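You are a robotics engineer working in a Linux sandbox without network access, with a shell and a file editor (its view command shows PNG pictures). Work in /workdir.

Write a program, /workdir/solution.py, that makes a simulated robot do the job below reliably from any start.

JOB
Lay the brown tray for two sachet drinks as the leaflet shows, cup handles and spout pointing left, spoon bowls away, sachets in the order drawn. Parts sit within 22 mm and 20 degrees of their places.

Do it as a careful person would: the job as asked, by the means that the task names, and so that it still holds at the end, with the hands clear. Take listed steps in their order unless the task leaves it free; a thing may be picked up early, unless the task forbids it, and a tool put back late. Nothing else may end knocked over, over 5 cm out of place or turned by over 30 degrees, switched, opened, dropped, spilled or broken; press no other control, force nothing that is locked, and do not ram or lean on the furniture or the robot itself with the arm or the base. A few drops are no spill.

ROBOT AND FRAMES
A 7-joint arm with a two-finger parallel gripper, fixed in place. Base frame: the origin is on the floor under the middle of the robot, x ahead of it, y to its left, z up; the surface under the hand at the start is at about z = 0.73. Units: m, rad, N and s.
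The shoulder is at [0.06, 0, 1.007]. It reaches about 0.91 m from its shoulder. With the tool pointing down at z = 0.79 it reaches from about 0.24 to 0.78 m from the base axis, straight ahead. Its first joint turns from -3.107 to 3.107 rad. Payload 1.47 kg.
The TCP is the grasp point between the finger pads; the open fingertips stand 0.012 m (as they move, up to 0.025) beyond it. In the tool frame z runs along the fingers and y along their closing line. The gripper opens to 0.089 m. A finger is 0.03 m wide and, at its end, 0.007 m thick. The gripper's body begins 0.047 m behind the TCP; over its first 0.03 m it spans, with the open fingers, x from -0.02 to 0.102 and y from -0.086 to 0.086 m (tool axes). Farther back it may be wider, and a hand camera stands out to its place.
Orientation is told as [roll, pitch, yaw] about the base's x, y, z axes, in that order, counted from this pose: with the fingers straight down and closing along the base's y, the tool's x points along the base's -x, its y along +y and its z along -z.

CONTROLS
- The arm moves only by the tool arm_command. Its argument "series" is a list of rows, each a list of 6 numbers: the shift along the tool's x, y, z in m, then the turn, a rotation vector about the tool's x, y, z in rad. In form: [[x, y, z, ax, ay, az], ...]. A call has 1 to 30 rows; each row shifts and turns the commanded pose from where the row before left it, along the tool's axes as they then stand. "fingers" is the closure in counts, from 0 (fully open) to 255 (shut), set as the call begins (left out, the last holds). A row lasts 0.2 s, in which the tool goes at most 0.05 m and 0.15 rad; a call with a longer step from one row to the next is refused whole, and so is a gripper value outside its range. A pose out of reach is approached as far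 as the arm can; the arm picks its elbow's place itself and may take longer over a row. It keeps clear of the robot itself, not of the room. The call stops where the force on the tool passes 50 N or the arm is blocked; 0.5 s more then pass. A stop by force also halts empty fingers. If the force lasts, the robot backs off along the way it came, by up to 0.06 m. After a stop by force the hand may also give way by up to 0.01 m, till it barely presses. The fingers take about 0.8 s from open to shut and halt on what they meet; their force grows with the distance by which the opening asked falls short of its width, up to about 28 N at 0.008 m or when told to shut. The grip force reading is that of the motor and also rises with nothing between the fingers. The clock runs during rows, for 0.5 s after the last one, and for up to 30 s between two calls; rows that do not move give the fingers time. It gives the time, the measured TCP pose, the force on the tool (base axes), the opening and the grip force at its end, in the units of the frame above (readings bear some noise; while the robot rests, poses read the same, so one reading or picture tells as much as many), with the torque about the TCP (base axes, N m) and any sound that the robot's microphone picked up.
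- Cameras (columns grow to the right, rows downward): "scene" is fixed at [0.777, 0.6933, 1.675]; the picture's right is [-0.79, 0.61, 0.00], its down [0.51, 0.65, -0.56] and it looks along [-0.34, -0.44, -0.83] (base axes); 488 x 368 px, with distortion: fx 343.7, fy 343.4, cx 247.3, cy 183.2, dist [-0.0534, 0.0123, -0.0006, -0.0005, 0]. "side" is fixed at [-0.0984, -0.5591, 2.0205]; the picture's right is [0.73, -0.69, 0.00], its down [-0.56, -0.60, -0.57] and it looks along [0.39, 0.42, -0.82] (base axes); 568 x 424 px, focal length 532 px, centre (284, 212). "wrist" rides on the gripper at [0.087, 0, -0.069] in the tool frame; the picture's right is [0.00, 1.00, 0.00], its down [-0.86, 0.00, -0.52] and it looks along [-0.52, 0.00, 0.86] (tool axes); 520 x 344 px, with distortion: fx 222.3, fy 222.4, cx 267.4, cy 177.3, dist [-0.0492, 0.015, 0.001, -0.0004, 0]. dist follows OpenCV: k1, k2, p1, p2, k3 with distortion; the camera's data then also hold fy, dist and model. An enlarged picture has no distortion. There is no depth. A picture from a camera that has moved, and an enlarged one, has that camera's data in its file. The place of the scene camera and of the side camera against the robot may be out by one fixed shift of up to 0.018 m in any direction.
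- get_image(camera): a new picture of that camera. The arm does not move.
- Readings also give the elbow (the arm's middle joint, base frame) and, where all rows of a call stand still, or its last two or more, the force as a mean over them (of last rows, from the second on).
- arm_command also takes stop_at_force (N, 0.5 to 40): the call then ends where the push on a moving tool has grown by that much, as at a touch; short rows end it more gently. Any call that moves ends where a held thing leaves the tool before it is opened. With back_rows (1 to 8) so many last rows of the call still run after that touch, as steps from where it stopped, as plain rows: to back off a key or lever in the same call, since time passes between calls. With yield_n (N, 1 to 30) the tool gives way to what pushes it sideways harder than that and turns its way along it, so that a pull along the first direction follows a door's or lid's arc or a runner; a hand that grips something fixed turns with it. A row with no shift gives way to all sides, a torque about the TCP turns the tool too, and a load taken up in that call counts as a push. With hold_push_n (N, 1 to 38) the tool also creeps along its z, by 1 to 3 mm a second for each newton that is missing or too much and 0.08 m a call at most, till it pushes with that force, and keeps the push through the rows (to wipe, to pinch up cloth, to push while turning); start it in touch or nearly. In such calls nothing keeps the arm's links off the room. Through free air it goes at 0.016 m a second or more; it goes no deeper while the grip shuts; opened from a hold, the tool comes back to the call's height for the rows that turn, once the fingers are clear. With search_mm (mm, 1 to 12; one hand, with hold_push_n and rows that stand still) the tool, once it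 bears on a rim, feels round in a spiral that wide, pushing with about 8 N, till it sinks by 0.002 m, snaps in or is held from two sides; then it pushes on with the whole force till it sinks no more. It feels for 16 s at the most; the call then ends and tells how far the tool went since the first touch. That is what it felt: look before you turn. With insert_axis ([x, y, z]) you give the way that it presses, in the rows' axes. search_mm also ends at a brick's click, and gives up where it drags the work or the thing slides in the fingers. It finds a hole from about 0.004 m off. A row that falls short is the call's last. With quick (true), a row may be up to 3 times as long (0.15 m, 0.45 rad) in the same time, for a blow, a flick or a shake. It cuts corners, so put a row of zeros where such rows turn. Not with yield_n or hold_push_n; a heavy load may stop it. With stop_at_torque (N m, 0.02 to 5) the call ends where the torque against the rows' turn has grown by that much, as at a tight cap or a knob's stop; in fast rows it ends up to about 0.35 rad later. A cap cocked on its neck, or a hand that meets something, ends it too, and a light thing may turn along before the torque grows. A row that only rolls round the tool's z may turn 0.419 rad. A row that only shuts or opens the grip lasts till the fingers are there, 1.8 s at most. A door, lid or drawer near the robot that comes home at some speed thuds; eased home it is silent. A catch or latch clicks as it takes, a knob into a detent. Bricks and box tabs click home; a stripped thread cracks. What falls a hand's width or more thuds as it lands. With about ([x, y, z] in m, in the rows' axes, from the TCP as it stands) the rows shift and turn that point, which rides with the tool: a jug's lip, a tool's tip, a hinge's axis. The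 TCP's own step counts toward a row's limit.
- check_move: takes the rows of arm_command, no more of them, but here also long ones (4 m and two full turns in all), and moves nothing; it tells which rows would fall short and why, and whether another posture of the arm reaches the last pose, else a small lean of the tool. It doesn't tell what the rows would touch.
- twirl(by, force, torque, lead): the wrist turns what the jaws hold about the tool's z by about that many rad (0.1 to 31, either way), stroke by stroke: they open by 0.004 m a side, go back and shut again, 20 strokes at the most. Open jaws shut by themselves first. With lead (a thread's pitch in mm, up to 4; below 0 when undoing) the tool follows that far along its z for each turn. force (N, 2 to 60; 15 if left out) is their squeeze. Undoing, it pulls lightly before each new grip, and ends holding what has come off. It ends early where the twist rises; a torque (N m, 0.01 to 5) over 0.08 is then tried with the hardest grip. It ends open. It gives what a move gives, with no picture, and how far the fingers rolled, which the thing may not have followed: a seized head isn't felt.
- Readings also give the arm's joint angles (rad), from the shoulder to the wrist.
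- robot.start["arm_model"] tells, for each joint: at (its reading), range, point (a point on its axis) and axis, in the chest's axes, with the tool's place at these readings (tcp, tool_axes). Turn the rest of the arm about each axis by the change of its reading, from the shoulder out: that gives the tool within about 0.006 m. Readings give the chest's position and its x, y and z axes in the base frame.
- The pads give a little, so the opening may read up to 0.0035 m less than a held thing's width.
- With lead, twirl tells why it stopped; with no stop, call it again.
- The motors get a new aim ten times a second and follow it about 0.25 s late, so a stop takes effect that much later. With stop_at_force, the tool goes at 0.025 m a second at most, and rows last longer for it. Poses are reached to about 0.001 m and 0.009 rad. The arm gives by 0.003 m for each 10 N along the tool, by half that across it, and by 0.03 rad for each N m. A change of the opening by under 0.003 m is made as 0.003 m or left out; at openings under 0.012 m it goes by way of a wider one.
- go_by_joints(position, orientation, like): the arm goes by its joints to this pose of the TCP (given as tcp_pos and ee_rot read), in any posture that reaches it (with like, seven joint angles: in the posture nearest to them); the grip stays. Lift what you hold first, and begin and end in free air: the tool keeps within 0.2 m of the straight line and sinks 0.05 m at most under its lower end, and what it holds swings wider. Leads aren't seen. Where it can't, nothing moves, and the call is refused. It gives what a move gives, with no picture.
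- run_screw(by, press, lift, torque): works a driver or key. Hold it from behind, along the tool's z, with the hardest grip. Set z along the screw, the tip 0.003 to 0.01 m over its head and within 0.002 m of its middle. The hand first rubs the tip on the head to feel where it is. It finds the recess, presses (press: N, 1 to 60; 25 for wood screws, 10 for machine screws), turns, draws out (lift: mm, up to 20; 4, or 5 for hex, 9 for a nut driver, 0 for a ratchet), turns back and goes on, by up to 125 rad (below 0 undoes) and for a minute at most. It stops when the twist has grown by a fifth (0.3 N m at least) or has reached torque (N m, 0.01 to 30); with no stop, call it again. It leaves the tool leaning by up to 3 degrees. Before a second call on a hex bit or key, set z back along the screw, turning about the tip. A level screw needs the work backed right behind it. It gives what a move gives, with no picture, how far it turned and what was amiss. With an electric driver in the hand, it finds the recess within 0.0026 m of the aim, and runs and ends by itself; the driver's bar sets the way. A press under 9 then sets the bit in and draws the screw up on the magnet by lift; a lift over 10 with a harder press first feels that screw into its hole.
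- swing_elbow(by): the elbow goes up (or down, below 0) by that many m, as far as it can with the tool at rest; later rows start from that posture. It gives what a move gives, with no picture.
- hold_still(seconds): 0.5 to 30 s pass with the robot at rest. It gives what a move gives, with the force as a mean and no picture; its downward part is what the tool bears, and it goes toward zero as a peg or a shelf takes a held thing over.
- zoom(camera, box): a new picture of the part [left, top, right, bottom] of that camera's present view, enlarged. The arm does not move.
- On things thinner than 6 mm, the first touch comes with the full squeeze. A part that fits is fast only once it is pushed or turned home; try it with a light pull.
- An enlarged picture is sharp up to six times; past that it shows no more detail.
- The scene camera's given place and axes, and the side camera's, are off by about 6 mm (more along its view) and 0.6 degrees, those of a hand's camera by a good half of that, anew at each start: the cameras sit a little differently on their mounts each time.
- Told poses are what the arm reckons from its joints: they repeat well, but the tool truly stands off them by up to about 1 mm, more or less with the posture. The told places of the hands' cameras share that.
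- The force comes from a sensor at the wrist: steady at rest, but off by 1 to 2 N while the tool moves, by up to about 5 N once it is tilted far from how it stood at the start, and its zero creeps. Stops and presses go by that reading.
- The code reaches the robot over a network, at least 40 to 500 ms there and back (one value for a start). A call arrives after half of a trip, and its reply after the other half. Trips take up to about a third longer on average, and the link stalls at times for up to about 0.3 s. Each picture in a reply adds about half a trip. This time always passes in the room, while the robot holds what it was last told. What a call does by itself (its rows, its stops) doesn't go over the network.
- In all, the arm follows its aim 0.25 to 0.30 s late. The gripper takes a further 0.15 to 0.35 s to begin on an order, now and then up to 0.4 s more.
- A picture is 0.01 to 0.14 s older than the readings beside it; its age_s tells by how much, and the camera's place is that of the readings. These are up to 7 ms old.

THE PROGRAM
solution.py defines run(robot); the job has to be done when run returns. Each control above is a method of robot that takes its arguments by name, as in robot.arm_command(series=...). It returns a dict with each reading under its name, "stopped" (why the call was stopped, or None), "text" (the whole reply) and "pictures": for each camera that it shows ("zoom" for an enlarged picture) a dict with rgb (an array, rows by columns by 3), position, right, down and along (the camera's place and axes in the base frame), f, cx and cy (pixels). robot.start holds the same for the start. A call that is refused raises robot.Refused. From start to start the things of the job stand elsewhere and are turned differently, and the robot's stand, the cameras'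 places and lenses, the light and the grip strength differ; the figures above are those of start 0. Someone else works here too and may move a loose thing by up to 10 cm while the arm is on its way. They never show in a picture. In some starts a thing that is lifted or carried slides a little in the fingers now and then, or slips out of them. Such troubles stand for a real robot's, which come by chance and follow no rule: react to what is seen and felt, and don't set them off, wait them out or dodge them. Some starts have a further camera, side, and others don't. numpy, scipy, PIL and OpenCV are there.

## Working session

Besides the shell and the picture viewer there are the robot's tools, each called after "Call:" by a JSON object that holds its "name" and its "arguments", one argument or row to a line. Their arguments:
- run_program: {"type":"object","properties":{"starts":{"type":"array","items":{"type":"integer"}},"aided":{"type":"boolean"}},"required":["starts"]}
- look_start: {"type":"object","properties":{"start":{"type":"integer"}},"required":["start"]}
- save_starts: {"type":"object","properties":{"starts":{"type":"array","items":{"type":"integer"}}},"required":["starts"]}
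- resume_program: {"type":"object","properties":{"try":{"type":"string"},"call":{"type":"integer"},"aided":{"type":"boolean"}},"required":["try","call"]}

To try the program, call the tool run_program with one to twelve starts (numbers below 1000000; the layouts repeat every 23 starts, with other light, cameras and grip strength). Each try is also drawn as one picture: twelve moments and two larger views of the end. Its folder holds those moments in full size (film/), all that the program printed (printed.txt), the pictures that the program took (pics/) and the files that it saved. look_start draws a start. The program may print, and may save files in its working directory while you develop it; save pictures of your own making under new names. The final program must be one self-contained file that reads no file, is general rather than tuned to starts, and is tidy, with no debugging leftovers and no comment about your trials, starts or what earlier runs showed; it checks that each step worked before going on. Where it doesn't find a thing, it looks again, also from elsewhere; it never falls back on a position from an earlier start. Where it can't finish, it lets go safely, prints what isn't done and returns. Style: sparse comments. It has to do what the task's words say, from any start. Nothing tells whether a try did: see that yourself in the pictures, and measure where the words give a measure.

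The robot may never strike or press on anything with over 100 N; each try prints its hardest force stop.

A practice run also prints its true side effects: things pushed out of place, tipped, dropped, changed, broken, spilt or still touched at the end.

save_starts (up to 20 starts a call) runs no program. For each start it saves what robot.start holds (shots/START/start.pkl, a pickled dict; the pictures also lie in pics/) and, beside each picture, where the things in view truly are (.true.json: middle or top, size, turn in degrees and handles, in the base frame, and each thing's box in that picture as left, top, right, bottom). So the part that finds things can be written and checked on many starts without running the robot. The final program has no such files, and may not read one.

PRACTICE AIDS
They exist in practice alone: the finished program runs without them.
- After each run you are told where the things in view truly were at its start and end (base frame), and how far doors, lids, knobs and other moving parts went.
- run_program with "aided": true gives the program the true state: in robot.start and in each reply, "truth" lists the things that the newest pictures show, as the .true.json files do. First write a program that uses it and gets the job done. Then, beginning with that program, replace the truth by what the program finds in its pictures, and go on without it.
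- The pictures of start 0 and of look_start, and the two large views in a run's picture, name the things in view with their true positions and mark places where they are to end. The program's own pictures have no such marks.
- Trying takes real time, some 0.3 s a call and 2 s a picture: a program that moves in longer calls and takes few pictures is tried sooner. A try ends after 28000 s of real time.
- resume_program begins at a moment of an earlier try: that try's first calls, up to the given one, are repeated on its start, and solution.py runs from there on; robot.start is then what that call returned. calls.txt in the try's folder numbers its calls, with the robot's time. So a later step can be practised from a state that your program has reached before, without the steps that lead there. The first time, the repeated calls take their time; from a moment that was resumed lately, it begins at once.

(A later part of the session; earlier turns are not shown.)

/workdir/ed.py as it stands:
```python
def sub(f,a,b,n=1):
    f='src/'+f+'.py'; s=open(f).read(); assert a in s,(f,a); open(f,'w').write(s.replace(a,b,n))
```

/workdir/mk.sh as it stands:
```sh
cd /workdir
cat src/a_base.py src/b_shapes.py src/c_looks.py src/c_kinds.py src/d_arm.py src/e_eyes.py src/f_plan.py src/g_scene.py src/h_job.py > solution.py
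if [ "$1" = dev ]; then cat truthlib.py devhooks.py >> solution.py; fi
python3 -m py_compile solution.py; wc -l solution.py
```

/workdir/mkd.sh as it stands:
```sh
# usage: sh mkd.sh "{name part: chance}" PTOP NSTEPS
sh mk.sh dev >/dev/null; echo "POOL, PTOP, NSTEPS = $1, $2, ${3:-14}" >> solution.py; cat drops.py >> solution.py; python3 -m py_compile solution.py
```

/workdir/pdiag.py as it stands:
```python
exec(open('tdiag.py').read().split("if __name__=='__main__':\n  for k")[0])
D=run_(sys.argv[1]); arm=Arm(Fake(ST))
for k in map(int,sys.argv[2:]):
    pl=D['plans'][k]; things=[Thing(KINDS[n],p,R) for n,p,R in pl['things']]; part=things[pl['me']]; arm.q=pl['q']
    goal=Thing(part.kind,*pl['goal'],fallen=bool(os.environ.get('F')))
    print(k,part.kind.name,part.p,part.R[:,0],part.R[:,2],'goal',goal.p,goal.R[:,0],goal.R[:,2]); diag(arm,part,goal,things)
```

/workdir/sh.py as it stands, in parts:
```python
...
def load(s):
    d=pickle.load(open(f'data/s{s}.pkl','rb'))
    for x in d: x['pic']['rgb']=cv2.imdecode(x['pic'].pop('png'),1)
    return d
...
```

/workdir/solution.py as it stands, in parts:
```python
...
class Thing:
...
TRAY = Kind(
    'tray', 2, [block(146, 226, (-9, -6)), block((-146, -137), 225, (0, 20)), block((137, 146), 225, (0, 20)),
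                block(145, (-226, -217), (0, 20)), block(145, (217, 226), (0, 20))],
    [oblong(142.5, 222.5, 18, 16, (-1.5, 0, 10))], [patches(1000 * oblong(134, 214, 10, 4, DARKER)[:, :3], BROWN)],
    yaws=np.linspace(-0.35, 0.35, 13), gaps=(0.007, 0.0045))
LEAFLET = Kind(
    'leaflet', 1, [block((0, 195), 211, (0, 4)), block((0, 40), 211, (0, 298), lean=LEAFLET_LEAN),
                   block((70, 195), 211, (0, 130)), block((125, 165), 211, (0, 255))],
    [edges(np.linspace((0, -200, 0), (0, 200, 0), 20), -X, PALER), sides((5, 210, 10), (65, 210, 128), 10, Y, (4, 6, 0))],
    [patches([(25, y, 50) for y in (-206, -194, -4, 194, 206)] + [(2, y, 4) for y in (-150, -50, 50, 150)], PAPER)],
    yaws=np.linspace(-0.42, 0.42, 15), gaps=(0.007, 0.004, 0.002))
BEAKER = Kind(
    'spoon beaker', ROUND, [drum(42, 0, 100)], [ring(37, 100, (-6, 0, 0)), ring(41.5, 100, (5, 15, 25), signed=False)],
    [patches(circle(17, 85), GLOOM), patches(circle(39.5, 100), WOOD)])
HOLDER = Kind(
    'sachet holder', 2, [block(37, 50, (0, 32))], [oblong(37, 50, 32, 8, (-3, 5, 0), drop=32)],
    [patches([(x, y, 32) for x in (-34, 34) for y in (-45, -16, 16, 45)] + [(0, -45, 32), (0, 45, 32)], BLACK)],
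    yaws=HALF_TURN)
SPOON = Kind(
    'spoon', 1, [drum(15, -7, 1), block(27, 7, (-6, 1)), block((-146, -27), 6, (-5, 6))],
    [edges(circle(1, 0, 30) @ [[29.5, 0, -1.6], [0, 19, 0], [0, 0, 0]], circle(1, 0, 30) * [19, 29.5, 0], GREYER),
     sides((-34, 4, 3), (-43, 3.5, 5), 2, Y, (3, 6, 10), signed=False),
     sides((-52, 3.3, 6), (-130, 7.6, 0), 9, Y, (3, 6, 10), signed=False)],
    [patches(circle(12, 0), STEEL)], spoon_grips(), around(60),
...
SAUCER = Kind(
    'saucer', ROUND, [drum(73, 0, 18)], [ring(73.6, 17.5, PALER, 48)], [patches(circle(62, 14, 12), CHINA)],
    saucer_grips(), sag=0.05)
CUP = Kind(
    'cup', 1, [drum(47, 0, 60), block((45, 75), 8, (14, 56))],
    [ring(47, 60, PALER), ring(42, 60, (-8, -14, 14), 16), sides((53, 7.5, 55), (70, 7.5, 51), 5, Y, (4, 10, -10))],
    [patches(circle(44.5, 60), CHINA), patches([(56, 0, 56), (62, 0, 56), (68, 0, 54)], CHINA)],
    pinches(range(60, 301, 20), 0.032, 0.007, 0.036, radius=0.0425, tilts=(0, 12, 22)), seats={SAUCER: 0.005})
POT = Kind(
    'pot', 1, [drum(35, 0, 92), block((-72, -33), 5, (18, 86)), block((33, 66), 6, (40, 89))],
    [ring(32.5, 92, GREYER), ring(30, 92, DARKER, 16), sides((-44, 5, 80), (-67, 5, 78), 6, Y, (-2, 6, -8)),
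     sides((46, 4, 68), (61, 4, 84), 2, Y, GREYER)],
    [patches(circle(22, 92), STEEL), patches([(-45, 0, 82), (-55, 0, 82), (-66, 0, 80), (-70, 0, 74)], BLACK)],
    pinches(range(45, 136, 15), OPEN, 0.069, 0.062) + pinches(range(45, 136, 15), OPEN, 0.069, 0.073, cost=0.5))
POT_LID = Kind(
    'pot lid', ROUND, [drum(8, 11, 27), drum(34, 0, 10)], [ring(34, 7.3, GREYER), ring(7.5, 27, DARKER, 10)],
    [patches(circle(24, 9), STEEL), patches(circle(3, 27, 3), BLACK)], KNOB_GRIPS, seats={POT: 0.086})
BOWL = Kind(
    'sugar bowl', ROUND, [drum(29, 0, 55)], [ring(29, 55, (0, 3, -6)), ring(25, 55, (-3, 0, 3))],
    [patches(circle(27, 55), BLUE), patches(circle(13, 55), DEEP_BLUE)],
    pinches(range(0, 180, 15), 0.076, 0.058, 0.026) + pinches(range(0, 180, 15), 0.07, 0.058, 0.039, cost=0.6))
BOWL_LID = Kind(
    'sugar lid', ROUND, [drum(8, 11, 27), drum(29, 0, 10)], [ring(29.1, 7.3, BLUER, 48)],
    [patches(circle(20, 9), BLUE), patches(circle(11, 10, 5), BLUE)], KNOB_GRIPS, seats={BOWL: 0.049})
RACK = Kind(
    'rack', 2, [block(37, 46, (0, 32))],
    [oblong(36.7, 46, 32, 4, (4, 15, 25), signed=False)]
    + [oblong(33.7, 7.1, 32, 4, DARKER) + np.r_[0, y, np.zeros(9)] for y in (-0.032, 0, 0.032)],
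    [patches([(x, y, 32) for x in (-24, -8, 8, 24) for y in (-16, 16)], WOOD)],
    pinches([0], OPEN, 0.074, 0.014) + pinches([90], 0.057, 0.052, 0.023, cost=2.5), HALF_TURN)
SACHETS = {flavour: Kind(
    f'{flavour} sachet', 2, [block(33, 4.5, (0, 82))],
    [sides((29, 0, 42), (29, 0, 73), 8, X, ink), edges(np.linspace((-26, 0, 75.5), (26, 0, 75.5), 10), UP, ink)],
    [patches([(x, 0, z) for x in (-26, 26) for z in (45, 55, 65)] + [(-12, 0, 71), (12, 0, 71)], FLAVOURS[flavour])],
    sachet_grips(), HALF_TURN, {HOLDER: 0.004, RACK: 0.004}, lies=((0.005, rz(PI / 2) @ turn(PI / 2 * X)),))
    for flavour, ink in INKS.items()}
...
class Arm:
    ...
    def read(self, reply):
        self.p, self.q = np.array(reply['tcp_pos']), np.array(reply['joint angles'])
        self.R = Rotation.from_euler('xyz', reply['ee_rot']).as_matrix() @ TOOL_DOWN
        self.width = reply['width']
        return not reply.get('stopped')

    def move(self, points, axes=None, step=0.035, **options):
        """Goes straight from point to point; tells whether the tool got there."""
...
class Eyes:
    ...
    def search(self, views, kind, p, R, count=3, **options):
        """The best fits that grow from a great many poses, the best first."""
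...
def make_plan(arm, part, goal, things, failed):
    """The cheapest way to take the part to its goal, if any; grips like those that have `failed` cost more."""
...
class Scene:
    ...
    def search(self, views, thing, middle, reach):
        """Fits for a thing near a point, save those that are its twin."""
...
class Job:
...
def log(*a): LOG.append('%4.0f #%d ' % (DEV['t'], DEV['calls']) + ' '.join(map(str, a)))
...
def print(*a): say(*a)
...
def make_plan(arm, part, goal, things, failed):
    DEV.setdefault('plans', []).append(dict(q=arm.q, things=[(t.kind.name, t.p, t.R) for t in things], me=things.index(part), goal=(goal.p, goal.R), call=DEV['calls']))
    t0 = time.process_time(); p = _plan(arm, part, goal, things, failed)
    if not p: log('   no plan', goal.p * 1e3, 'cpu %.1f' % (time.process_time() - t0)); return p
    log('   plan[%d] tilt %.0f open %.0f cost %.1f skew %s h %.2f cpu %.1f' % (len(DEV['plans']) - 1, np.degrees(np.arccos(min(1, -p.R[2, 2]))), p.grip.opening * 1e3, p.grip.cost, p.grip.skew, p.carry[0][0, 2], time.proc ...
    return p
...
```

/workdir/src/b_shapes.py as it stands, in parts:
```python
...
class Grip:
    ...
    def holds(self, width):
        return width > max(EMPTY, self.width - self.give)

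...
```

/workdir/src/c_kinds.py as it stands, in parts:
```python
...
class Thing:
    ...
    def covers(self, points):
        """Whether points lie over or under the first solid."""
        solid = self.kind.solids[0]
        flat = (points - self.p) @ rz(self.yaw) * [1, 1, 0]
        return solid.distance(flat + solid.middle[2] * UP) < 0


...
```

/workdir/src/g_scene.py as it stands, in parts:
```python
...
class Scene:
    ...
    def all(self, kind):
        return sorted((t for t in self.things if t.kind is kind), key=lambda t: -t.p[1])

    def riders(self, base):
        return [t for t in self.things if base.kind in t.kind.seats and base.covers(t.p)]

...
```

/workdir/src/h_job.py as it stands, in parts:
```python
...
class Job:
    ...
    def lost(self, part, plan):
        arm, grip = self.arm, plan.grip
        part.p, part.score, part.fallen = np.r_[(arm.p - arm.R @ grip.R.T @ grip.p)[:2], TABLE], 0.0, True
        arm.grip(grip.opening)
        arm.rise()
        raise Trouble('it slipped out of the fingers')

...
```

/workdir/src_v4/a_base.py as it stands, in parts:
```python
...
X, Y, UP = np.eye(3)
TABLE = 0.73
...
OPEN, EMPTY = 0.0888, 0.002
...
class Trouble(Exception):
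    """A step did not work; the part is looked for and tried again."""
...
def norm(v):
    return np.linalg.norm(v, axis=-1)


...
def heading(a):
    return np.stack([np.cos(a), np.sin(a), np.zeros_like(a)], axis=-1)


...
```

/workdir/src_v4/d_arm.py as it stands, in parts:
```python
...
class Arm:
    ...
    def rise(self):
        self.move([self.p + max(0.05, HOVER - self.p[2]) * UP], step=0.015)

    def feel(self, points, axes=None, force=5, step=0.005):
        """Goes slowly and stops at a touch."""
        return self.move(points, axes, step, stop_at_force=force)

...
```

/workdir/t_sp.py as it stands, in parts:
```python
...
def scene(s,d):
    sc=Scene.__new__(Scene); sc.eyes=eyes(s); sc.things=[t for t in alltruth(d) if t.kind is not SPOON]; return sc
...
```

```bash
cd /workdir; cat > /tmp/v.py <<'EOF'
import pickle,numpy as np
src=open('runs/023_start413/solution.py').read().split('import pickle, time')[0]
exec(src)
KINDS={k.name:k for k in (TRAY,LEAFLET,BEAKER,HOLDER,SPOON,SAUCER,CUP,POT,POT_LID,BOWL,BOWL_LID,RACK,*SACHETS.values())}
D=pickle.load(open('runs/023_start413/shots.pkl','rb')); pl=D['plans'][0]
class Fake:
    def __init__(s,st): s.start=st
arm=Arm(Fake(D['start'])); arm.q=pl['q']; things=[Thing(KINDS[n],p,R) for n,p,R in pl['things']]; part=things[pl['me']]
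p=make_plan(arm,part,Thing(part.kind,*pl['goal']),things,[])
np.set_printoptions(precision=3,suppress=True)
print(p.carry[0][[0,10,20]],p.carry[1][0][:,2],p.carry[1][-1][:,2],p.lower[0], part.p, pl['goal'][0])
base=''.join(open(f'src/{f}.py').read() for f in ('a_base','b_shapes','d_arm'))
open('solution.py','w').write(base+f'''
P,A=np.array({p.carry[0].tolist()}),np.array({p.carry[1].tolist()})
def run(robot):
    arm=Arm(robot); ims=[]
    def snap():
        r=robot.zoom(camera='scene',box=[90,60,330,240]); ims.append(r['pictures']['zoom']['rgb'])
        print(r['t'],r['width'],r['wrist_force'],r['wrist_torque'],r['tcp_pos'],[(t['name'],t['centre'],t.get('tilt')) for t in r.get('truth',[]) if t['name'] in('saucer','serving tray') and t['centre'][1]>-0.2])
    snap()
    for a,b in ((1,9),(9,15),(15,18),(18,21)):
        print(arm.move(P[a:b],A[a:b])); snap()
    cv2.imwrite('held.png',np.hstack(ims)[...,::-1])
''')
EOF
python3 /tmp/v.py
```

```text
[[0.269 0.413 0.864]
 [0.353 0.281 0.864]
 [0.437 0.149 0.864]] [ 0.198 -0.738 -0.645] [-0.738 -0.199 -0.645] [[0.437 0.149 0.764]] [0.289 0.338 0.73 ] [0.362 0.129 0.735]
```

Call:
{"name": "resume_program", "arguments": {
  "try": "023_start413",
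  "call": 121,
  "aided": true
}}

```text
start 413: the program crashed; ended at 208 s after 1 calls; force stops 0; side effects: dt saucer0 is still touched; picture: runs/033_start413/film.png
truly, at the start (base frame, m): serving tray middle [0.42, -0.01, 0.74], turned -90.0 degrees; saucer middle [0.289, 0.337, 0.739], turned -70.0 degrees; cup middle [0.516, 0.301, 0.76], turned -34.0 degrees; spoon middle [0.466, 0.453, 0.809], turned -139.0 degrees; saucer middle [0.292, -0.332, 0.739], turned 176.0 degrees; cup middle [0.479, -0.314, 0.76], turned 25.0 degrees; spoon middle [0.462, 0.474, 0.809], turned 159.0 degrees; sachet rack middle [0.407, -0.487, 0.746], turned -76.0 degrees; orange sachet middle [0.646, -0.325, 0.775], turned -90.0 degrees; lemon sachet middle [0.582, -0.325, 0.775], turned -90.0 degrees; berry sachet middle [0.614, -0.325, 0.775], turned -90.0 degrees; hot water pot middle [0.679, 0.286, 0.776], turned -129.0 degrees; pot lid middle [0.303, 0.495, 0.743], turned -78.0 degrees; sugar bowl middle [0.619, -0.425, 0.757], turned -72.0 degrees; sugar lid middle [0.53, -0.475, 0.743], turned -167.0 degrees; spoon pot middle [0.478, 0.467, 0.78], turned -73.0 degrees
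truly, at the end (base frame, m): serving tray middle [0.42, -0.01, 0.74], turned -90.0 degrees; saucer middle [0.285, 0.36, 0.786], turned -64.0 degrees; cup middle [0.516, 0.301, 0.76], turned -34.0 degrees; spoon middle [0.466, 0.453, 0.809], turned -139.0 degrees; saucer middle [0.292, -0.332, 0.739], turned 176.0 degrees; cup middle [0.479, -0.314, 0.76], turned 25.0 degrees; spoon middle [0.462, 0.474, 0.809], turned 159.0 degrees; sachet rack middle [0.407, -0.487, 0.746], turned -76.0 degrees; orange sachet middle [0.646, -0.325, 0.775], turned -90.0 degrees; lemon sachet middle [0.582, -0.325, 0.775], turned -90.0 degrees; berry sachet middle [0.614, -0.325, 0.775], turned -90.0 degrees; hot water pot middle [0.679, 0.286, 0.776], turned -129.0 degrees; pot lid middle [0.303, 0.495, 0.743], turned -78.0 degrees; sugar bowl middle [0.619, -0.425, 0.757], turned -72.0 degrees; sugar lid middle [0.53, -0.475, 0.743], turned -167.0 degrees; spoon pot middle [0.478, 0.467, 0.78], turned -73.0 degrees
truly, parts that move: light switch rocker turns from -7 (shut) to 7 (open) degrees: 7 at the start, 7 to 7 on the way, 7 at the end
Traceback (most recent call last):
  File "solution.py", line 395, in run
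    snap()
    ~~~~^^
  File "solution.py", line 394, in snap
    print(r['t'],r['width'],r['wrist_force'],r['wrist_torque'],r['tcp_pos'],[(t['name'],t['centre'],t.get('tilt')) for t in r.get('truth',[]) if t['name'] in('saucer','serving tray') and t['centre'][1]>-0.2])
          ~^^^^^
KeyError: 't'
```

```bash
cd /workdir; sed -i "s/        print(r\['t'\],r\['width'\].*/        h=robot.hold_still(seconds=0.5); print(h['t'],h['width'],h['wrist_force'],h['wrist_torque'],h['tcp_pos'],[(t['name'],t['centre'],t.get('tilt')) for t in r.get('truth',[]) if t['name'] in('saucer','serving tray') and t['centre'][1]>-0.2])/" solution.py; tail -10 solution.py | cut -c1-200; sed -n '145,152p' runs/023_start413/calls.txt; grep -h -A1 -E "shut [4-9]\.[0-9]$" runs/02[1-6]*/log.txt | grep -E " set " | awk '{print $NF}' | sort -n | uniq -c | head -30
```

```text
P,A=np.array([[0.2686488024980222, 0.41261378655979, 0.8640797351923144], [0.2770687937886629, 0.39943370150111207, 0.8640797351923144], [0.28548878507930364, 0.38625361644243417, 0.8640797351923144],
def run(robot):
    arm=Arm(robot); ims=[]
    def snap():
        r=robot.zoom(camera='scene',box=[90,60,330,240]); ims.append(r['pictures']['zoom']['rgb'])
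        h=robot.hold_still(seconds=0.5); print(h['t'],h['width'],h['wrist_force'],h['wrist_torque'],h['tcp_pos'],[(t['name'],t['centre'],t.get('tilt')) for t in r.get('truth',[]) if t['name'] in('sauc
    snap()
    for a,b in ((1,9),(9,15),(15,18),(18,21)):
        print(arm.move(P[a:b],A[a:b])); snap()
    cv2.imwrite('held.png',np.hstack(ims)[...,::-1])
145 247.3 s zoom
146 248.9 s arm_command
147 251.7 s arm_command
148 256.4 s arm_command
149 259.6 s arm_command
150 264.6 s arm_command
151 266.1 s arm_command
152 267.6 s arm_command
      1 3.6
      2 4.0
      1 4.8
      1 5.3
      1 5.4
      1 5.5
      3 5.6
      3 5.9
      3 6.0
      4 6.2
     15 6.3
     18 6.4
     25 6.5
      6 6.6
      4 6.7
     12 6.8
      2 7.0
      4 7.1
      9 7.2
      6 7.3
      1 7.4
      1 7.5
      4 7.7
      1 7.8
     11 7.9
      8 8.0
      8 8.1
      3 8.2
      5 8.3
     20 8.4
```

Call:
{"name": "resume_program", "arguments": {
  "try": "023_start413",
  "call": 121,
  "aided": true
}}

```text
start 413: the program ran to its end; ended at 222 s after 14 calls; force stops 1, the hardest at 56 N; side effects: none; picture: runs/034_start413/film.png
truly, at the start (base frame, m): serving tray middle [0.42, -0.01, 0.74], turned -90.0 degrees; saucer middle [0.289, 0.337, 0.739], turned -70.0 degrees; cup middle [0.516, 0.301, 0.76], turned -34.0 degrees; spoon middle [0.466, 0.453, 0.809], turned -139.0 degrees; saucer middle [0.292, -0.332, 0.739], turned 176.0 degrees; cup middle [0.479, -0.314, 0.76], turned 25.0 degrees; spoon middle [0.462, 0.474, 0.809], turned 159.0 degrees; sachet rack middle [0.407, -0.487, 0.746], turned -76.0 degrees; orange sachet middle [0.646, -0.325, 0.775], turned -90.0 degrees; lemon sachet middle [0.582, -0.325,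 0.775], turned -90.0 degrees; berry sachet middle [0.614, -0.325, 0.775], turned -90.0 degrees; hot water pot middle [0.679, 0.286, 0.776], turned -129.0 degrees; pot lid middle [0.303, 0.495, 0.743], turned -78.0 degrees; sugar bowl middle [0.619, -0.425, 0.757], turned -72.0 degrees; sugar lid middle [0.53, -0.475, 0.743], turned -167.0 degrees; spoon pot middle [0.478, 0.467, 0.78], turned -73.0 degrees
truly, at the end (base frame, m): serving tray middle [0.422, -0.071, 0.74], turned -86.0 degrees; saucer middle [0.414, 0.237, 0.739], turned -129.0 degrees; cup middle [0.516, 0.301, 0.76], turned -34.0 degrees; spoon middle [0.466, 0.453, 0.809], turned -139.0 degrees; saucer middle [0.297, -0.377, 0.739], turned 175.0 degrees; cup middle [0.482, -0.331, 0.76], turned 23.0 degrees; spoon middle [0.462, 0.474, 0.809], turned 159.0 degrees; sachet rack middle [0.407, -0.487, 0.746], turned -76.0 degrees; orange sachet middle [0.646, -0.325, 0.775], turned -90.0 degrees; lemon sachet middle [0.582, -0.325, 0.775], turned -90.0 degrees; berry sachet middle [0.614, -0.325, 0.775], turned -90.0 degrees; hot water pot middle [0.679, 0.286, 0.776], turned -129.0 degrees; pot lid middle [0.303, 0.495, 0.743], turned -78.0 degrees; sugar bowl middle [0.619, -0.425, 0.757], turned -72.0 degrees; sugar lid middle [0.53, -0.475, 0.743], turned -167.0 degrees; spoon pot middle [0.478, 0.467, 0.78], turned -73.0 degrees
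209.2 0.0029 [0.0, 0.3, -1.3] [0.03, 0.01, 0.0] [0.2694, 0.4121, 0.864] [('serving tray', [0.42, -0.01, 0.74], 0), ('saucer', [0.285, 0.36, 0.786], 54)]
True
213.0 0.0029 [-0.7, 2.6, 2.2] [0.02, 0.01, 0.07] [0.3361, 0.3083, 0.8651] [('serving tray', [0.421, -0.02, 0.74], 0), ('saucer', [0.318, 0.258, 0.786], 55)]
True
216.5 0.0029 [1.4, 12.9, 16.7] [0.1, 0.11, -0.14] [0.3891, 0.2347, 0.8717] [('serving tray', [0.422, -0.071, 0.74], 0), ('saucer', [0.345, 0.21, 0.79], 59)]
False
219.2 0.0 [-1.3, -0.4, 0.0] [0.04, -0.13, 0.06] [0.4041, 0.2182, 0.877] [('serving tray', [0.422, -0.071, 0.74], 0), ('saucer', [0.409, 0.234, 0.745], 9)]
True
222.3 0.0 [-1.4, -0.7, -0.1] [0.04, -0.14, -0.01] [0.4391, 0.15, 0.8654] [('serving tray', [0.422, -0.071, 0.74], 0), ('saucer', [0.414, 0.237, 0.739], 0)]
```

```bash
cd /workdir; cp good_v4.py solution.py; python3 - <<'EOF'
import glob,re,collections
W=collections.defaultdict(list)
for d in sorted(glob.glob('runs/01[89]*')+glob.glob('runs/02[0-6]*')):
    try: L=open(d+'/log.txt').read().split('\n')
    except: continue
    tag=''; shut=None; st=None
    for l in L:
        if ' LAY ' in l: tag=l.split('LAY ')[1].replace('left ','').replace('right ',''); tag='sachet' if 'sachet' in tag else tag; st=None
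        m=re.search(r'shut (\S+)',l)
        if m: shut=float(m[1])
        m=re.search(r'   set \[(.*?)\] w (\S+)',l)
        if m: st=float(m[2])
        m=re.search(r'   end .*?\[(.*?)\] yaw (\S+)',l)
        if m and st is not None: W[tag].append((shut,st,[float(x) for x in m[1].split()],d[5:]))
        if 'slipped' in l and not d.startswith('runs/022'): print(d[5:],tag,end='; ')
print()
import numpy as np
for k,v in W.items():
    dw=np.array([b-a for a,b,_,_ in v]); e=np.array([x[2] for x in v]); print(k,len(v),'dw',np.percentile(dw,[0,5,25,50,95,100]).round(1),'mean',e.mean(0).round(1),'|e|',np.percentile(np.hypot(e[:,0],e[:,1]),[50,90,100]).round(1))
print(sorted([(b,a,e[:2],d) for a,b,e,d in W['saucer']])[:14])
EOF
```

```text
018_start0 spoon; 021_start300 saucer; 021_start305 rack; 021_start305 pot; 021_start309 sugar lid; 023_start413 saucer; 023_start413 sugar lid; 023_start413 pot lid; 026_start423 spoon; 
saucer 101 dw [-4.  -2.1 -0.9 -0.8 -0.4  0. ] mean [-4.1  0.2  0.3] |e| [ 4.6  7.9 10.8]
spoon 97 dw [-1.3 -0.3  0.   0.   0.   0.5] mean [ 0.2 -0.2 -0.1] |e| [ 2.2  4.4 10.9]
rack 51 dw [-0.4  0.   0.   0.   0.   0. ] mean [ 0.2 -0.3  0. ] |e| [1.2 2.6 3.4]
pot 41 dw [-1.6 -1.2  0.   0.   0.   0. ] mean [-0.7 -1.6  0. ] |e| [ 1.4  3.2 39.1]
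sugar bowl 51 dw [-0.8  0.   0.   0.   0.   0. ] mean [-0.   0.1  0. ] |e| [1.1 2.1 2.7]
cup 99 dw [-0.6 -0.5 -0.4  0.   0.   0.7] mean [ 2.2 -1.2  0. ] |e| [3.9 5.2 5.9]
sugar lid 51 dw [0. 0. 0. 0. 0. 0.] mean [0.2 0.1 0. ] |e| [0.7 1.6 2.4]
pot lid 38 dw [0. 0. 0. 0. 0. 0.] mean [0.3 0.3 0. ] |e| [1.2 1.9 2.7]
sachet 117 dw [-1.2 -0.7 -0.3  0.   0.   0. ] mean [-2.4 -0.6  0. ] |e| [3.7 5.2 9.3]
[(3.6, 6.5, [-8.9, 1.2], '022_start400'), (4.0, 6.3, [-8.6, -2.0], '023_start416'), (4.0, 8.0, [-9.0, 5.9], '023_start413'), (4.4, 6.4, [-7.5, -3.7], '018_start0'), (4.8, 7.0, [-7.6, 2.3], '021_start303'), (5.3, 7.3, [-8.7, -5.1], '018_start102'), (5.3, 7.6, [-6.6, 5.0], '022_start401'), (5.4, 7.1, [-6.8, 4.8], '022_start409'), (5.5, 7.6, [-8.5, -2.4], '022_start401'), (5.6, 6.0, [-6.3, -2.9], '019_start209'), (5.6, 6.0, [-3.9, 0.2], '026_start420'), (5.6, 6.3, [-5.5, -0.5], '022_start404'), (5.6, 7.3, [-5.7, 1.7], '021_start310'), (5.9, 6.2, [-4.0, 0.3], '021_start305')]
```

```bash
cd /workdir; cat > /tmp/e3.py <<'EOF'
from ed import sub
sub('b_shapes', "back=-0.025 * heading(way) + 0.001 * UP))", "back=-0.025 * heading(way) + 0.001 * UP, give=0.0026))")
sub('b_shapes', '''
    Where only the very tips bear, they splay, and the opening reads up to `give` less than the part's width.
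''', '''
    While the part is held well, the opening reads at most `give` less than its width.
''')
sub('d_arm', "np.where(gap > 0, 3 * np.maximum(0, 1 - gap / 0.008) ** 2, np.inf) - 10 * gap",
  "np.where(gap > -0.004, 3 * np.maximum(0, 1 - gap / 0.008) ** 2 + 9 * (gap < 0), np.inf) - 10 * gap")
sub('h_job', '''        arm, taken = self.arm, len(self.arm.trail)
        (points, axes), (lower, lower_axes) = plan.carry, plan.lower
        if (arm.move([plan.pull, points[0]], [plan.R, axes[0]], step=0.015) and arm.move(points[1:], axes[1:])
                and arm.feel([lower[0] + (0.012 + part.kind.sag) * UP], lower_axes[:1])):
''', '''        arm, taken = self.arm, len(self.arm.trail)
        (points, axes), (lower, lower_axes) = plan.carry, plan.lower
        legs = np.array_split(np.arange(1, len(points)), 4 if part.kind.sag else 1)
        if (arm.move([plan.pull, points[0]], [plan.R, axes[0]], step=0.015)
                and all(plan.grip.holds(arm.width) and arm.move(points[leg], axes[leg]) for leg in legs)
                and arm.feel([lower[0] + (0.012 + part.kind.sag) * UP], lower_axes[:1])):
''')
sub('h_job', '''        if not plan.grip.holds(arm.width):
            self.lost(part, plan)
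        if norm(arm.p - lower[-1]) > 0.015:
''', '''        arrived = norm(arm.p - lower[-1]) < 0.015
        if arm.width < EMPTY or not (arrived or plan.grip.holds(arm.width)):
            self.lost(part, plan)
        if not arrived:
''')
sub('h_job', '''        arm, grip = self.arm, plan.grip
        part.p, part.score, part.fallen = np.r_[(arm.p - arm.R @ grip.R.T @ grip.p)[:2], TABLE], 0.0, True
        arm.grip(grip.opening)
        arm.rise()
        raise Trouble('it slipped out of the fingers')
''', '''        """Notes where a part has slipped; if it still hangs by an edge, it is let down there."""
        arm, grip = self.arm, plan.grip
        carried = arm.R @ grip.R.T
        part.p, part.score, part.fallen = np.r_[(arm.p - carried @ grip.p)[:2], TABLE], 0.0, True
        hanging = arm.width > EMPTY
        if hanging:
            arm.feel([np.r_[arm.p[:2], plan.approach[-1, 2] + 0.01]], force=7)
        arm.grip(grip.opening)
        if hanging:
            arm.feel([arm.p + carried @ grip.back])
        arm.rise()
        raise Trouble('it slipped in the fingers')
''')
sub('h_job', '''        level = part.p[2]''', '''        slack += 0.005 * bool(self.scene.riders(part))
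        level = part.p[2]''')
sub('h_job', '''        if plan := make_plan(self.arm, part, goal, things, failed):
            return plan, goal
''', '''        if self.scene.riders(part):
            raise Trouble('something rests on it')
        if plan := make_plan(self.arm, part, goal, things, failed):
            return plan, goal
''')
EOF
python3 /tmp/e3.py; grep -n "riders" src/*.py
```

```text
src/g_scene.py:21:    def riders(self, base):
src/g_scene.py:128:        for rider in self.riders(thing):
src/g_scene.py:145:        if self.riders(thing) and fit.near(thing, 0.012, 0.3):
src/h_job.py:67:        if self.scene.riders(part):
src/h_job.py:80:        slack += 0.005 * bool(self.scene.riders(part))
```

```bash
cd /workdir; cat > /tmp/e4.py <<'EOF'
from ed import sub
sub('d_arm', '''        cost = np.full(n, np.inf)
        cost[good] = np.where(gap > -0.004, 3 * np.maximum(0, 1 - gap / 0.008) ** 2 + 9 * (gap < 0), np.inf) - 10 * gap
''', '''        cost, tightness = np.full(n, np.inf), 3 * np.maximum(0, 1 - gap / 0.008) ** 2 + 9 * (gap < 0)
        cost[good] = np.where(gap > (-0.004 if held else 0), tightness, np.inf) - 10 * gap
''')
sub('d_arm', '''        """For many short paths: a cost that grows as reach and room get tight, and the first postures."""''',
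'''        """For many short paths: a cost that grows as reach and room get tight, and the first postures.

        A part is approached by touch, so there a path that may graze something is a last resort.
        """''')
sub('g_scene', "if base.kind in t.kind.seats and base.covers(t.p)]", "if base.kind in t.kind.seats and base.covers(t.p) and t.p[2] > base.p[2] + 0.002]")
EOF
python3 /tmp/e4.py; (ALL=1 OMP_NUM_THREADS=1 python3 dry.py 0 1 2 3 4 5 6 7 8 9 10 11 > o1.txt & ALL=1 OMP_NUM_THREADS=1 python3 dry.py 12 13 14 15 16 17 18 19 20 21 22 > o2.txt; wait); cat o1.txt o2.txt | grep -c '\*\*'; cat o1.txt o2.txt | cut -d' ' -f1,2,10- | head -8; F=1 OMP_NUM_THREADS=1 python3 pdiag.py 031_start422 1 2>&1 | grep -E "plan|rate"; sh mkd.sh "{}" 0 4
```

```text
0
0 5s lcup:c0.0,g23,h11 rcup:c0.0,g23,h11 ssug:c0.2,g8,h14 ppot:c0.6,g9,h17 oora:c0.0,g26,h19 llem:c0.0,g6,h17 bber:c0.0,g6,h17
1 8s lcup:c0.0,g23,h11 rcup:c0.0,g23,h11 ssug:c0.0,g8,h13 ppot:c0.2,g8,h17 oora:c0.0,g26,h19 llem:c0.0,g7,h17 bber:c0.0,g7,h17
2 7s lcup:c0.0,g23,h11 rcup:c0.0,g23,h11 ssug:c0.2,g8,h14 ppot:c0.2,g8,h17 oora:c0.0,g26,h19 llem:c0.0,g7,h17 bber:c0.0,g6,h17
3 9s lcup:c0.0,g23,h11 rcup:c0.0,g23,h11 ssug:c0.2,g8,h14 ppot:c0.2,g8,h17 oora:c0.0,g26,h19 llem:c0.0,g7,h17 bber:c0.0,g7,h17
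4 5s lcup:c0.0,g23,h11 rcup:c0.0,g23,h11 ssug:c0.2,g8,h14 ppot:c0.2,g8,h17 oora:c0.2,g26,h19 llem:c0.0,g6,h17 bber:c0.0,g6,h17
5 8s lcup:c0.0,g23,h11 rcup:c0.0,g23,h11 ssug:c0.0,g8,h13 ppot:c0.2,g8,h17 oora:c0.2,g26,h19 llem:c0.0,g6,h17 bber:c0.0,g6,h17
6 6s lcup:c0.0,g23,h11 rcup:c0.0,g23,h11 ssug:c0.2,g8,h14 ppot:c0.0,g8,h17 oora:c0.0,g26,h19 llem:c0.0,g7,h17 bber:c0.0,g7,h17
7 5s lcup:c0.0,g23,h11 rcup:c0.0,g23,h11 ssug:c0.2,g8,h14 ppot:c0.2,g8,h17 oora:c0.0,g26,h19 llem:c0.0,g6,h17 bber:c0.0,g6,h17
  rate n 108 reach 36 32 finite 8
  rate n 8 reach 8 8 finite 8
plan True
```

```bash
cd /workdir; sh mk.sh; cat > /tmp/v.py <<'EOF'
import pickle,numpy as np
D=pickle.load(open('runs/023_start413/shots.pkl','rb')); pl=D['plans'][0]
open('solution.py','a').write(f'''
KINDS={{k.name:k for k in (TRAY,LEAFLET,BEAKER,HOLDER,SPOON,SAUCER,CUP,POT,POT_LID,BOWL,BOWL_LID,RACK,*SACHETS.values())}}
def run(robot):
    job=Job.__new__(Job); arm=job.arm=Arm(robot); q=arm.q; arm.q=np.array({pl['q'].tolist()})
    things=[Thing(KINDS[n],np.array(p),np.array(R)) for n,p,R in {[(n,p.tolist(),R.tolist()) for n,p,R in pl['things']]}]; part=things[{pl['me']}]
    plan=make_plan(arm,part,Thing(part.kind,np.array({pl['goal'][0].tolist()}),np.array({pl['goal'][1].tolist()})),things,[]); arm.q=q
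    print(plan.carry[0][0],arm.p,arm.width,plan.grip.holds(arm.width))
    _f=arm.feel
    def feel(*a,**k):
        r=_f(*a,**k); print(r,arm.p,arm.width); return r
    arm.feel=feel
    try: job.lost(part,plan)
    except Trouble as e: print(e,part.p)
''')
EOF
python3 /tmp/v.py
```

```text
1212 solution.py
```

Call:
{"name": "resume_program", "arguments": {
  "try": "023_start413",
  "call": 121
}}

```text
start 413: the program ran to its end; ended at 218 s after 4 calls; force stops 0; side effects: none; picture: runs/035_start413/film.png
truly, at the start (base frame, m): serving tray middle [0.42, -0.01, 0.74], turned -90.0 degrees; saucer middle [0.289, 0.337, 0.739], turned -70.0 degrees; cup middle [0.516, 0.301, 0.76], turned -34.0 degrees; spoon middle [0.466, 0.453, 0.809], turned -139.0 degrees; saucer middle [0.292, -0.332, 0.739], turned 176.0 degrees; cup middle [0.479, -0.314, 0.76], turned 25.0 degrees; spoon middle [0.462, 0.474, 0.809], turned 159.0 degrees; sachet rack middle [0.407, -0.487, 0.746], turned -76.0 degrees; orange sachet middle [0.646, -0.325, 0.775], turned -90.0 degrees; lemon sachet middle [0.582, -0.325, 0.775], turned -90.0 degrees; berry sachet middle [0.614, -0.325, 0.775], turned -90.0 degrees; hot water pot middle [0.679, 0.286, 0.776], turned -129.0 degrees; pot lid middle [0.303, 0.495, 0.743], turned -78.0 degrees; sugar bowl middle [0.619, -0.425, 0.757], turned -72.0 degrees; sugar lid middle [0.53, -0.475, 0.743], turned -167.0 degrees; spoon pot middle [0.478, 0.467, 0.78], turned -73.0 degrees
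truly, at the end (base frame, m): serving tray middle [0.42, -0.01, 0.74], turned -90.0 degrees; saucer middle [0.295, 0.327, 0.739], turned -67.0 degrees; cup middle [0.516, 0.301, 0.76], turned -34.0 degrees; spoon middle [0.466, 0.453, 0.809], turned -139.0 degrees; saucer middle [0.292, -0.332, 0.739], turned 176.0 degrees; cup middle [0.479, -0.314, 0.76], turned 25.0 degrees; spoon middle [0.462, 0.474, 0.809], turned 159.0 degrees; sachet rack middle [0.407, -0.487, 0.746], turned -76.0 degrees; orange sachet middle [0.646, -0.325, 0.775], turned -90.0 degrees; lemon sachet middle [0.582, -0.325, 0.775], turned -90.0 degrees; berry sachet middle [0.614, -0.325, 0.775], turned -90.0 degrees; hot water pot middle [0.679, 0.286, 0.776], turned -129.0 degrees; pot lid middle [0.303, 0.495, 0.743], turned -78.0 degrees; sugar bowl middle [0.619, -0.425, 0.757], turned -72.0 degrees; sugar lid middle [0.53, -0.475, 0.743], turned -167.0 degrees; spoon pot middle [0.478, 0.467, 0.78], turned -73.0 degrees
[0.2686488  0.41261379 0.86407974] [0.2693 0.4119 0.8641] 0.0029 False
False [0.2691 0.4119 0.7803] 0.0
True [0.262  0.4362 0.7818] 0.016
it slipped in the fingers [0.28945435 0.33753173 0.73      ]
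```

```bash
cd /workdir; sh mkd.sh "{'orange':0.5,'lemon':0.5,'berry':0.5}" 0.25
```

```text
(no output)
```

Call:
{"name": "run_program", "arguments": {
  "starts": [500,430,431,432],
  "aided": true
}}

```text
start 500: the program ran to its end; ended at 1637 s after 914 calls; force stops 0; side effects: none; picture: runs/036_start500/film.png
truly, at the start (base frame, m): serving tray middle [0.47, 0.09, 0.74], turned -90.0 degrees; saucer middle [0.349, 0.414, 0.739], turned -91.0 degrees; cup middle [0.555, 0.391, 0.76], turned -8.0 degrees; spoon middle [0.529, 0.535, 0.809], turned -127.0 degrees; saucer middle [0.322, -0.269, 0.739], turned 52.0 degrees; cup middle [0.508, -0.237, 0.76], turned 13.0 degrees; spoon middle [0.52, 0.554, 0.809], turned 170.0 degrees; sachet rack middle [0.596, -0.367, 0.746], turned -115.0 degrees; orange sachet middle [0.696, -0.225, 0.775], turned -90.0 degrees; lemon sachet middle [0.632, -0.225, 0.775], turned -90.0 degrees; berry sachet middle [0.664, -0.225, 0.775], turned -90.0 degrees; hot water pot middle [0.735, 0.421, 0.776], turned -79.0 degrees; pot lid middle [0.317, 0.591, 0.743], turned 83.0 degrees; sugar bowl middle [0.722, -0.37, 0.757], turned 130.0 degrees; sugar lid middle [0.394, -0.443, 0.743], turned -173.0 degrees
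truly, at the end (base frame, m): serving tray middle [0.47, 0.091, 0.74], turned -90.0 degrees; saucer middle [0.408, 0.234, 0.744], turned 120.0 degrees; cup middle [0.405, 0.248, 0.77], turned 91.0 degrees; spoon middle [0.428, -0.08, 0.742], turned -2.0 degrees; saucer middle [0.413, 0.021, 0.744], turned -67.0 degrees; cup middle [0.413, 0.03, 0.77], turned 88.0 degrees; spoon middle [0.427, 0.133, 0.742], turned 2.0 degrees; sachet rack middle [0.556, 0.229, 0.751], turned 0.0 degrees; orange sachet middle [0.689, -0.223, 0.785], turned -132.0 degrees; lemon sachet middle [0.557, 0.227, 0.78], turned -180.0 degrees; berry sachet middle [0.664, -0.225, 0.775], turned -90.0 degrees; hot water pot middle [0.558, 0.047, 0.781], turned -90.0 degrees; pot lid middle [0.559, 0.05, 0.834], turned -37.0 degrees; sugar bowl middle [0.565, -0.077, 0.762], turned 115.0 degrees; sugar lid middle [0.565, -0.077, 0.797], turned -173.0 degrees; leaflet middle [0.795, 0.075, 0.863], turned -89.0 degrees
truly, parts that move: light switch rocker turns from -7 (shut) to 7 (open) degrees: 7 at the start, 7 to 7 on the way, 7 at the end
left spoon: it slipped in the fingers
left saucer: it has been moved
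right saucer: it slipped in the fingers
right saucer: it has been moved
right saucer: the fingers met something
sugar bowl: it has been moved
left cup: it has been moved
right cup: it has been moved
sugar lid: it has been moved
pot lid: it has been moved
DROP[185] orange sachet 1 at [ 689. -223.  785.] tilt 72
orange sachet: the orange sachet is nowhere to be seen
DROP[218] lemon sachet 18 at [490. 197. 753.] tilt 90
   stop lemon sachet [-48.1 216.   -4. ] yaw 36 tilt 90 False
berry sachet: no way to move it
berry sachet: no way to move it
berry sachet: no way to move it
left cup: it has been moved
Not finished: not laid: orange sachet, berry sachet
t 1637 calls 914 pics 338 cpu 314 real 922

start 430: the program ran to its end; ended at 1382 s after 682 calls; force stops 0; side effects: none; picture: runs/036_start430/film.png
truly, at the start (base frame, m): serving tray middle [0.42, -0.06, 0.74], turned -90.0 degrees; saucer middle [0.341, 0.273, 0.739], turned -90.0 degrees; cup middle [0.563, 0.241, 0.76], turned 4.0 degrees; spoon middle [0.516, 0.374, 0.809], turned -177.0 degrees; saucer middle [0.306, -0.39, 0.739], turned -95.0 degrees; cup middle [0.479, -0.364, 0.76], turned 25.0 degrees; spoon middle [0.525, 0.393, 0.809], turned 120.0 degrees; sachet rack middle [0.516, -0.511, 0.746], turned 11.0 degrees; orange sachet middle [0.646, -0.375, 0.775], turned -90.0 degrees; lemon sachet middle [0.582, -0.375, 0.775], turned -90.0 degrees; berry sachet middle [0.614, -0.375, 0.775], turned -90.0 degrees; hot water pot middle [0.737, 0.263, 0.776], turned 137.0 degrees; pot lid middle [0.303, 0.479, 0.743], turned 90.0 degrees; sugar bowl middle [0.661, -0.534, 0.757], turned -109.0 degrees; sugar lid middle [0.382, -0.553, 0.743], turned 54.0 degrees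; spoon pot middle [0.534, 0.378, 0.78], turned -111.0 degrees
truly, at the end (base frame, m): serving tray middle [0.42, -0.06, 0.74], turned -90.0 degrees; saucer middle [0.362, 0.077, 0.744], turned 165.0 degrees; cup middle [0.367, 0.091, 0.77], turned 88.0 degrees; spoon middle [0.381, -0.235, 0.742], turned 0.0 degrees; saucer middle [0.36, -0.129, 0.744], turned -6.0 degrees; cup middle [0.363, -0.121, 0.77], turned 89.0 degrees; spoon middle [0.379, -0.024, 0.742], turned -1.0 degrees; sachet rack middle [0.508, 0.085, 0.751], turned 1.0 degrees; orange sachet middle [0.507, 0.119, 0.78], turned 1.0 degrees; lemon sachet middle [0.475, -0.365, 0.735], turned -7.0 degrees; berry sachet middle [0.362, -0.132, 0.811], turned -31.0 degrees; hot water pot middle [0.512, -0.109, 0.781], turned -89.0 degrees; pot lid middle [0.514, -0.104, 0.834], turned 15.0 degrees; sugar bowl middle [0.518, -0.23, 0.762], turned -109.0 degrees; sugar lid middle [0.517, -0.229, 0.797], turned 84.0 degrees; spoon pot middle [0.533, 0.379, 0.78], turned -110.0 degrees
truly, parts that move: light switch rocker turns from -7 (shut) to 7 (open) degrees: 7 at the start, 7 to 7 on the way, 7 at the end
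DROP[144] lemon sachet 5 at [ 475. -365.  735.] tilt 90
lemon sachet: no way to move it
lemon sachet: no way to move it
lemon sachet: no way to move it
DROP[163] berry sachet 13 at [ 362. -132.  811.] tilt 53
berry sachet: no way to move it
berry sachet: no way to move it
berry sachet: no way to move it
Not finished: not laid: lemon sachet, berry sachet
t 1382 calls 682 pics 260 cpu 325 real 859

start 431: the program ran to its end; ended at 1190 s after 636 calls; force stops 0; side effects: none; picture: runs/036_start431/film.png
truly, at the start (base frame, m): serving tray middle [0.47, 0.09, 0.74], turned -90.0 degrees; saucer middle [0.349, 0.414, 0.739], turned -91.0 degrees; cup middle [0.555, 0.391, 0.76], turned -8.0 degrees; spoon middle [0.529, 0.535, 0.809], turned -127.0 degrees; saucer middle [0.322, -0.269, 0.739], turned 52.0 degrees; cup middle [0.508, -0.237, 0.76], turned 13.0 degrees; spoon middle [0.52, 0.554, 0.809], turned 170.0 degrees; sachet rack middle [0.596, -0.367, 0.746], turned -115.0 degrees; orange sachet middle [0.696, -0.225, 0.775], turned -90.0 degrees; lemon sachet middle [0.632, -0.225, 0.775], turned -90.0 degrees; berry sachet middle [0.664, -0.225, 0.775], turned -90.0 degrees; hot water pot middle [0.735, 0.421, 0.776], turned -79.0 degrees; pot lid middle [0.317, 0.591, 0.743], turned 83.0 degrees; sugar bowl middle [0.722, -0.37, 0.757], turned 130.0 degrees; sugar lid middle [0.394, -0.443, 0.743], turned -173.0 degrees; spoon pot middle [0.537, 0.551, 0.78], turned -61.0 degrees
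truly, at the end (base frame, m): serving tray middle [0.47, 0.09, 0.74], turned -90.0 degrees; saucer middle [0.41, 0.226, 0.744], turned 119.0 degrees; cup middle [0.411, 0.241, 0.77], turned 91.0 degrees; spoon middle [0.425, -0.088, 0.742], turned 0.0 degrees; saucer middle [0.409, 0.016, 0.744], turned 98.0 degrees; cup middle [0.411, 0.025, 0.77], turned 91.0 degrees; spoon middle [0.422, 0.123, 0.742], turned 0.0 degrees; sachet rack middle [0.554, 0.235, 0.751], turned 0.0 degrees; orange sachet middle [0.553, 0.267, 0.78], turned 0.0 degrees; lemon sachet middle [0.554, 0.236, 0.78], turned 0.0 degrees; berry sachet middle [0.56, -0.183, 0.741], turned -142.0 degrees; hot water pot middle [0.559, 0.042, 0.781], turned -89.0 degrees; pot lid middle [0.558, 0.046, 0.834], turned 23.0 degrees; sugar bowl middle [0.566, -0.081, 0.762], turned 146.0 degrees; sugar lid middle [0.566, -0.08, 0.797], turned -127.0 degrees; leaflet middle [0.795, 0.075, 0.863], turned -89.0 degrees
truly, parts that move: light switch rocker turns from -7 (shut) to 7 (open) degrees: 7 at the start, 7 to 7 on the way, 7 at the end
right spoon: it slipped in the fingers
pot: the fingers met something
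DROP[150] orange sachet 7 at [ 630. -121.  749.] tilt 102
   stop orange sachet [-194.3 -484.8   -4. ] yaw -40 tilt 90 False
DROP[175] berry sachet 3 at [ 560. -183.  741.] tilt 76
berry sachet: the fingers met something
berry sachet: no way to move it
berry sachet: no way to move it
Not finished: not laid: berry sachet
t 1190 calls 636 pics 218 cpu 148 real 594

start 432: the program ran to its end; ended at 1529 s after 695 calls; force stops 0; side effects: none; picture: runs/036_start432/film.png
truly, at the start (base frame, m): serving tray middle [0.47, 0.09, 0.74], turned -90.0 degrees; saucer middle [0.379, 0.413, 0.739], turned -91.0 degrees; cup middle [0.557, 0.395, 0.76], turned -22.0 degrees; spoon middle [0.536, 0.55, 0.809], turned -150.0 degrees; saucer middle [0.349, -0.247, 0.739], turned -83.0 degrees; cup middle [0.529, -0.214, 0.76], turned 25.0 degrees; spoon middle [0.536, 0.571, 0.809], turned 147.0 degrees; sachet rack middle [0.519, -0.35, 0.746], turned -12.0 degrees; orange sachet middle [0.696, -0.225, 0.775], turned -90.0 degrees; lemon sachet middle [0.632, -0.225, 0.775], turned -90.0 degrees; berry sachet middle [0.664, -0.225, 0.775], turned -90.0 degrees; hot water pot middle [0.738, 0.464, 0.776], turned -160.0 degrees; pot lid middle [0.345, 0.57, 0.744], turned -93.0 degrees; sugar bowl middle [0.658, -0.346, 0.757], turned -78.0 degrees; sugar lid middle [0.375, -0.389, 0.743], turned -157.0 degrees; leaflet middle [0.736, 0.09, 0.863], turned -88.0 degrees
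truly, at the end (base frame, m): serving tray middle [0.47, 0.09, 0.74], turned -90.0 degrees; saucer middle [0.407, 0.229, 0.744], turned 105.0 degrees; cup middle [0.409, 0.245, 0.77], turned 91.0 degrees; spoon middle [0.429, -0.086, 0.742], turned -2.0 degrees; saucer middle [0.409, 0.019, 0.744], turned -52.0 degrees; cup middle [0.411, 0.028, 0.77], turned 90.0 degrees; spoon middle [0.425, 0.116, 0.742], turned 6.0 degrees; sachet rack middle [0.553, 0.236, 0.751], turned 0.0 degrees; orange sachet middle [0.761, -0.212, 0.735], turned -88.0 degrees; lemon sachet middle [0.554, 0.234, 0.78], turned 0.0 degrees; berry sachet middle [0.552, 0.202, 0.78], turned 0.0 degrees; hot water pot middle [0.559, 0.043, 0.781], turned -89.0 degrees; pot lid middle [0.559, 0.047, 0.834], turned -152.0 degrees; sugar bowl middle [0.566, -0.081, 0.762], turned -63.0 degrees; sugar lid middle [0.565, -0.08, 0.797], turned -126.0 degrees; leaflet middle [0.736, 0.09, 0.863], turned -88.0 degrees
truly, parts that move: light switch rocker turns from -7 (shut) to 7 (open) degrees: 7 at the start, 7 to 7 on the way, 7 at the end
DROP[138] orange sachet 2 at [ 673. -212.  803.] tilt 0
orange sachet: no way to move it
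orange sachet: no way to move it
orange sachet: no way to move it
Not finished: not laid: orange sachet
t 1529 calls 695 pics 267 cpu 396 real 953
```

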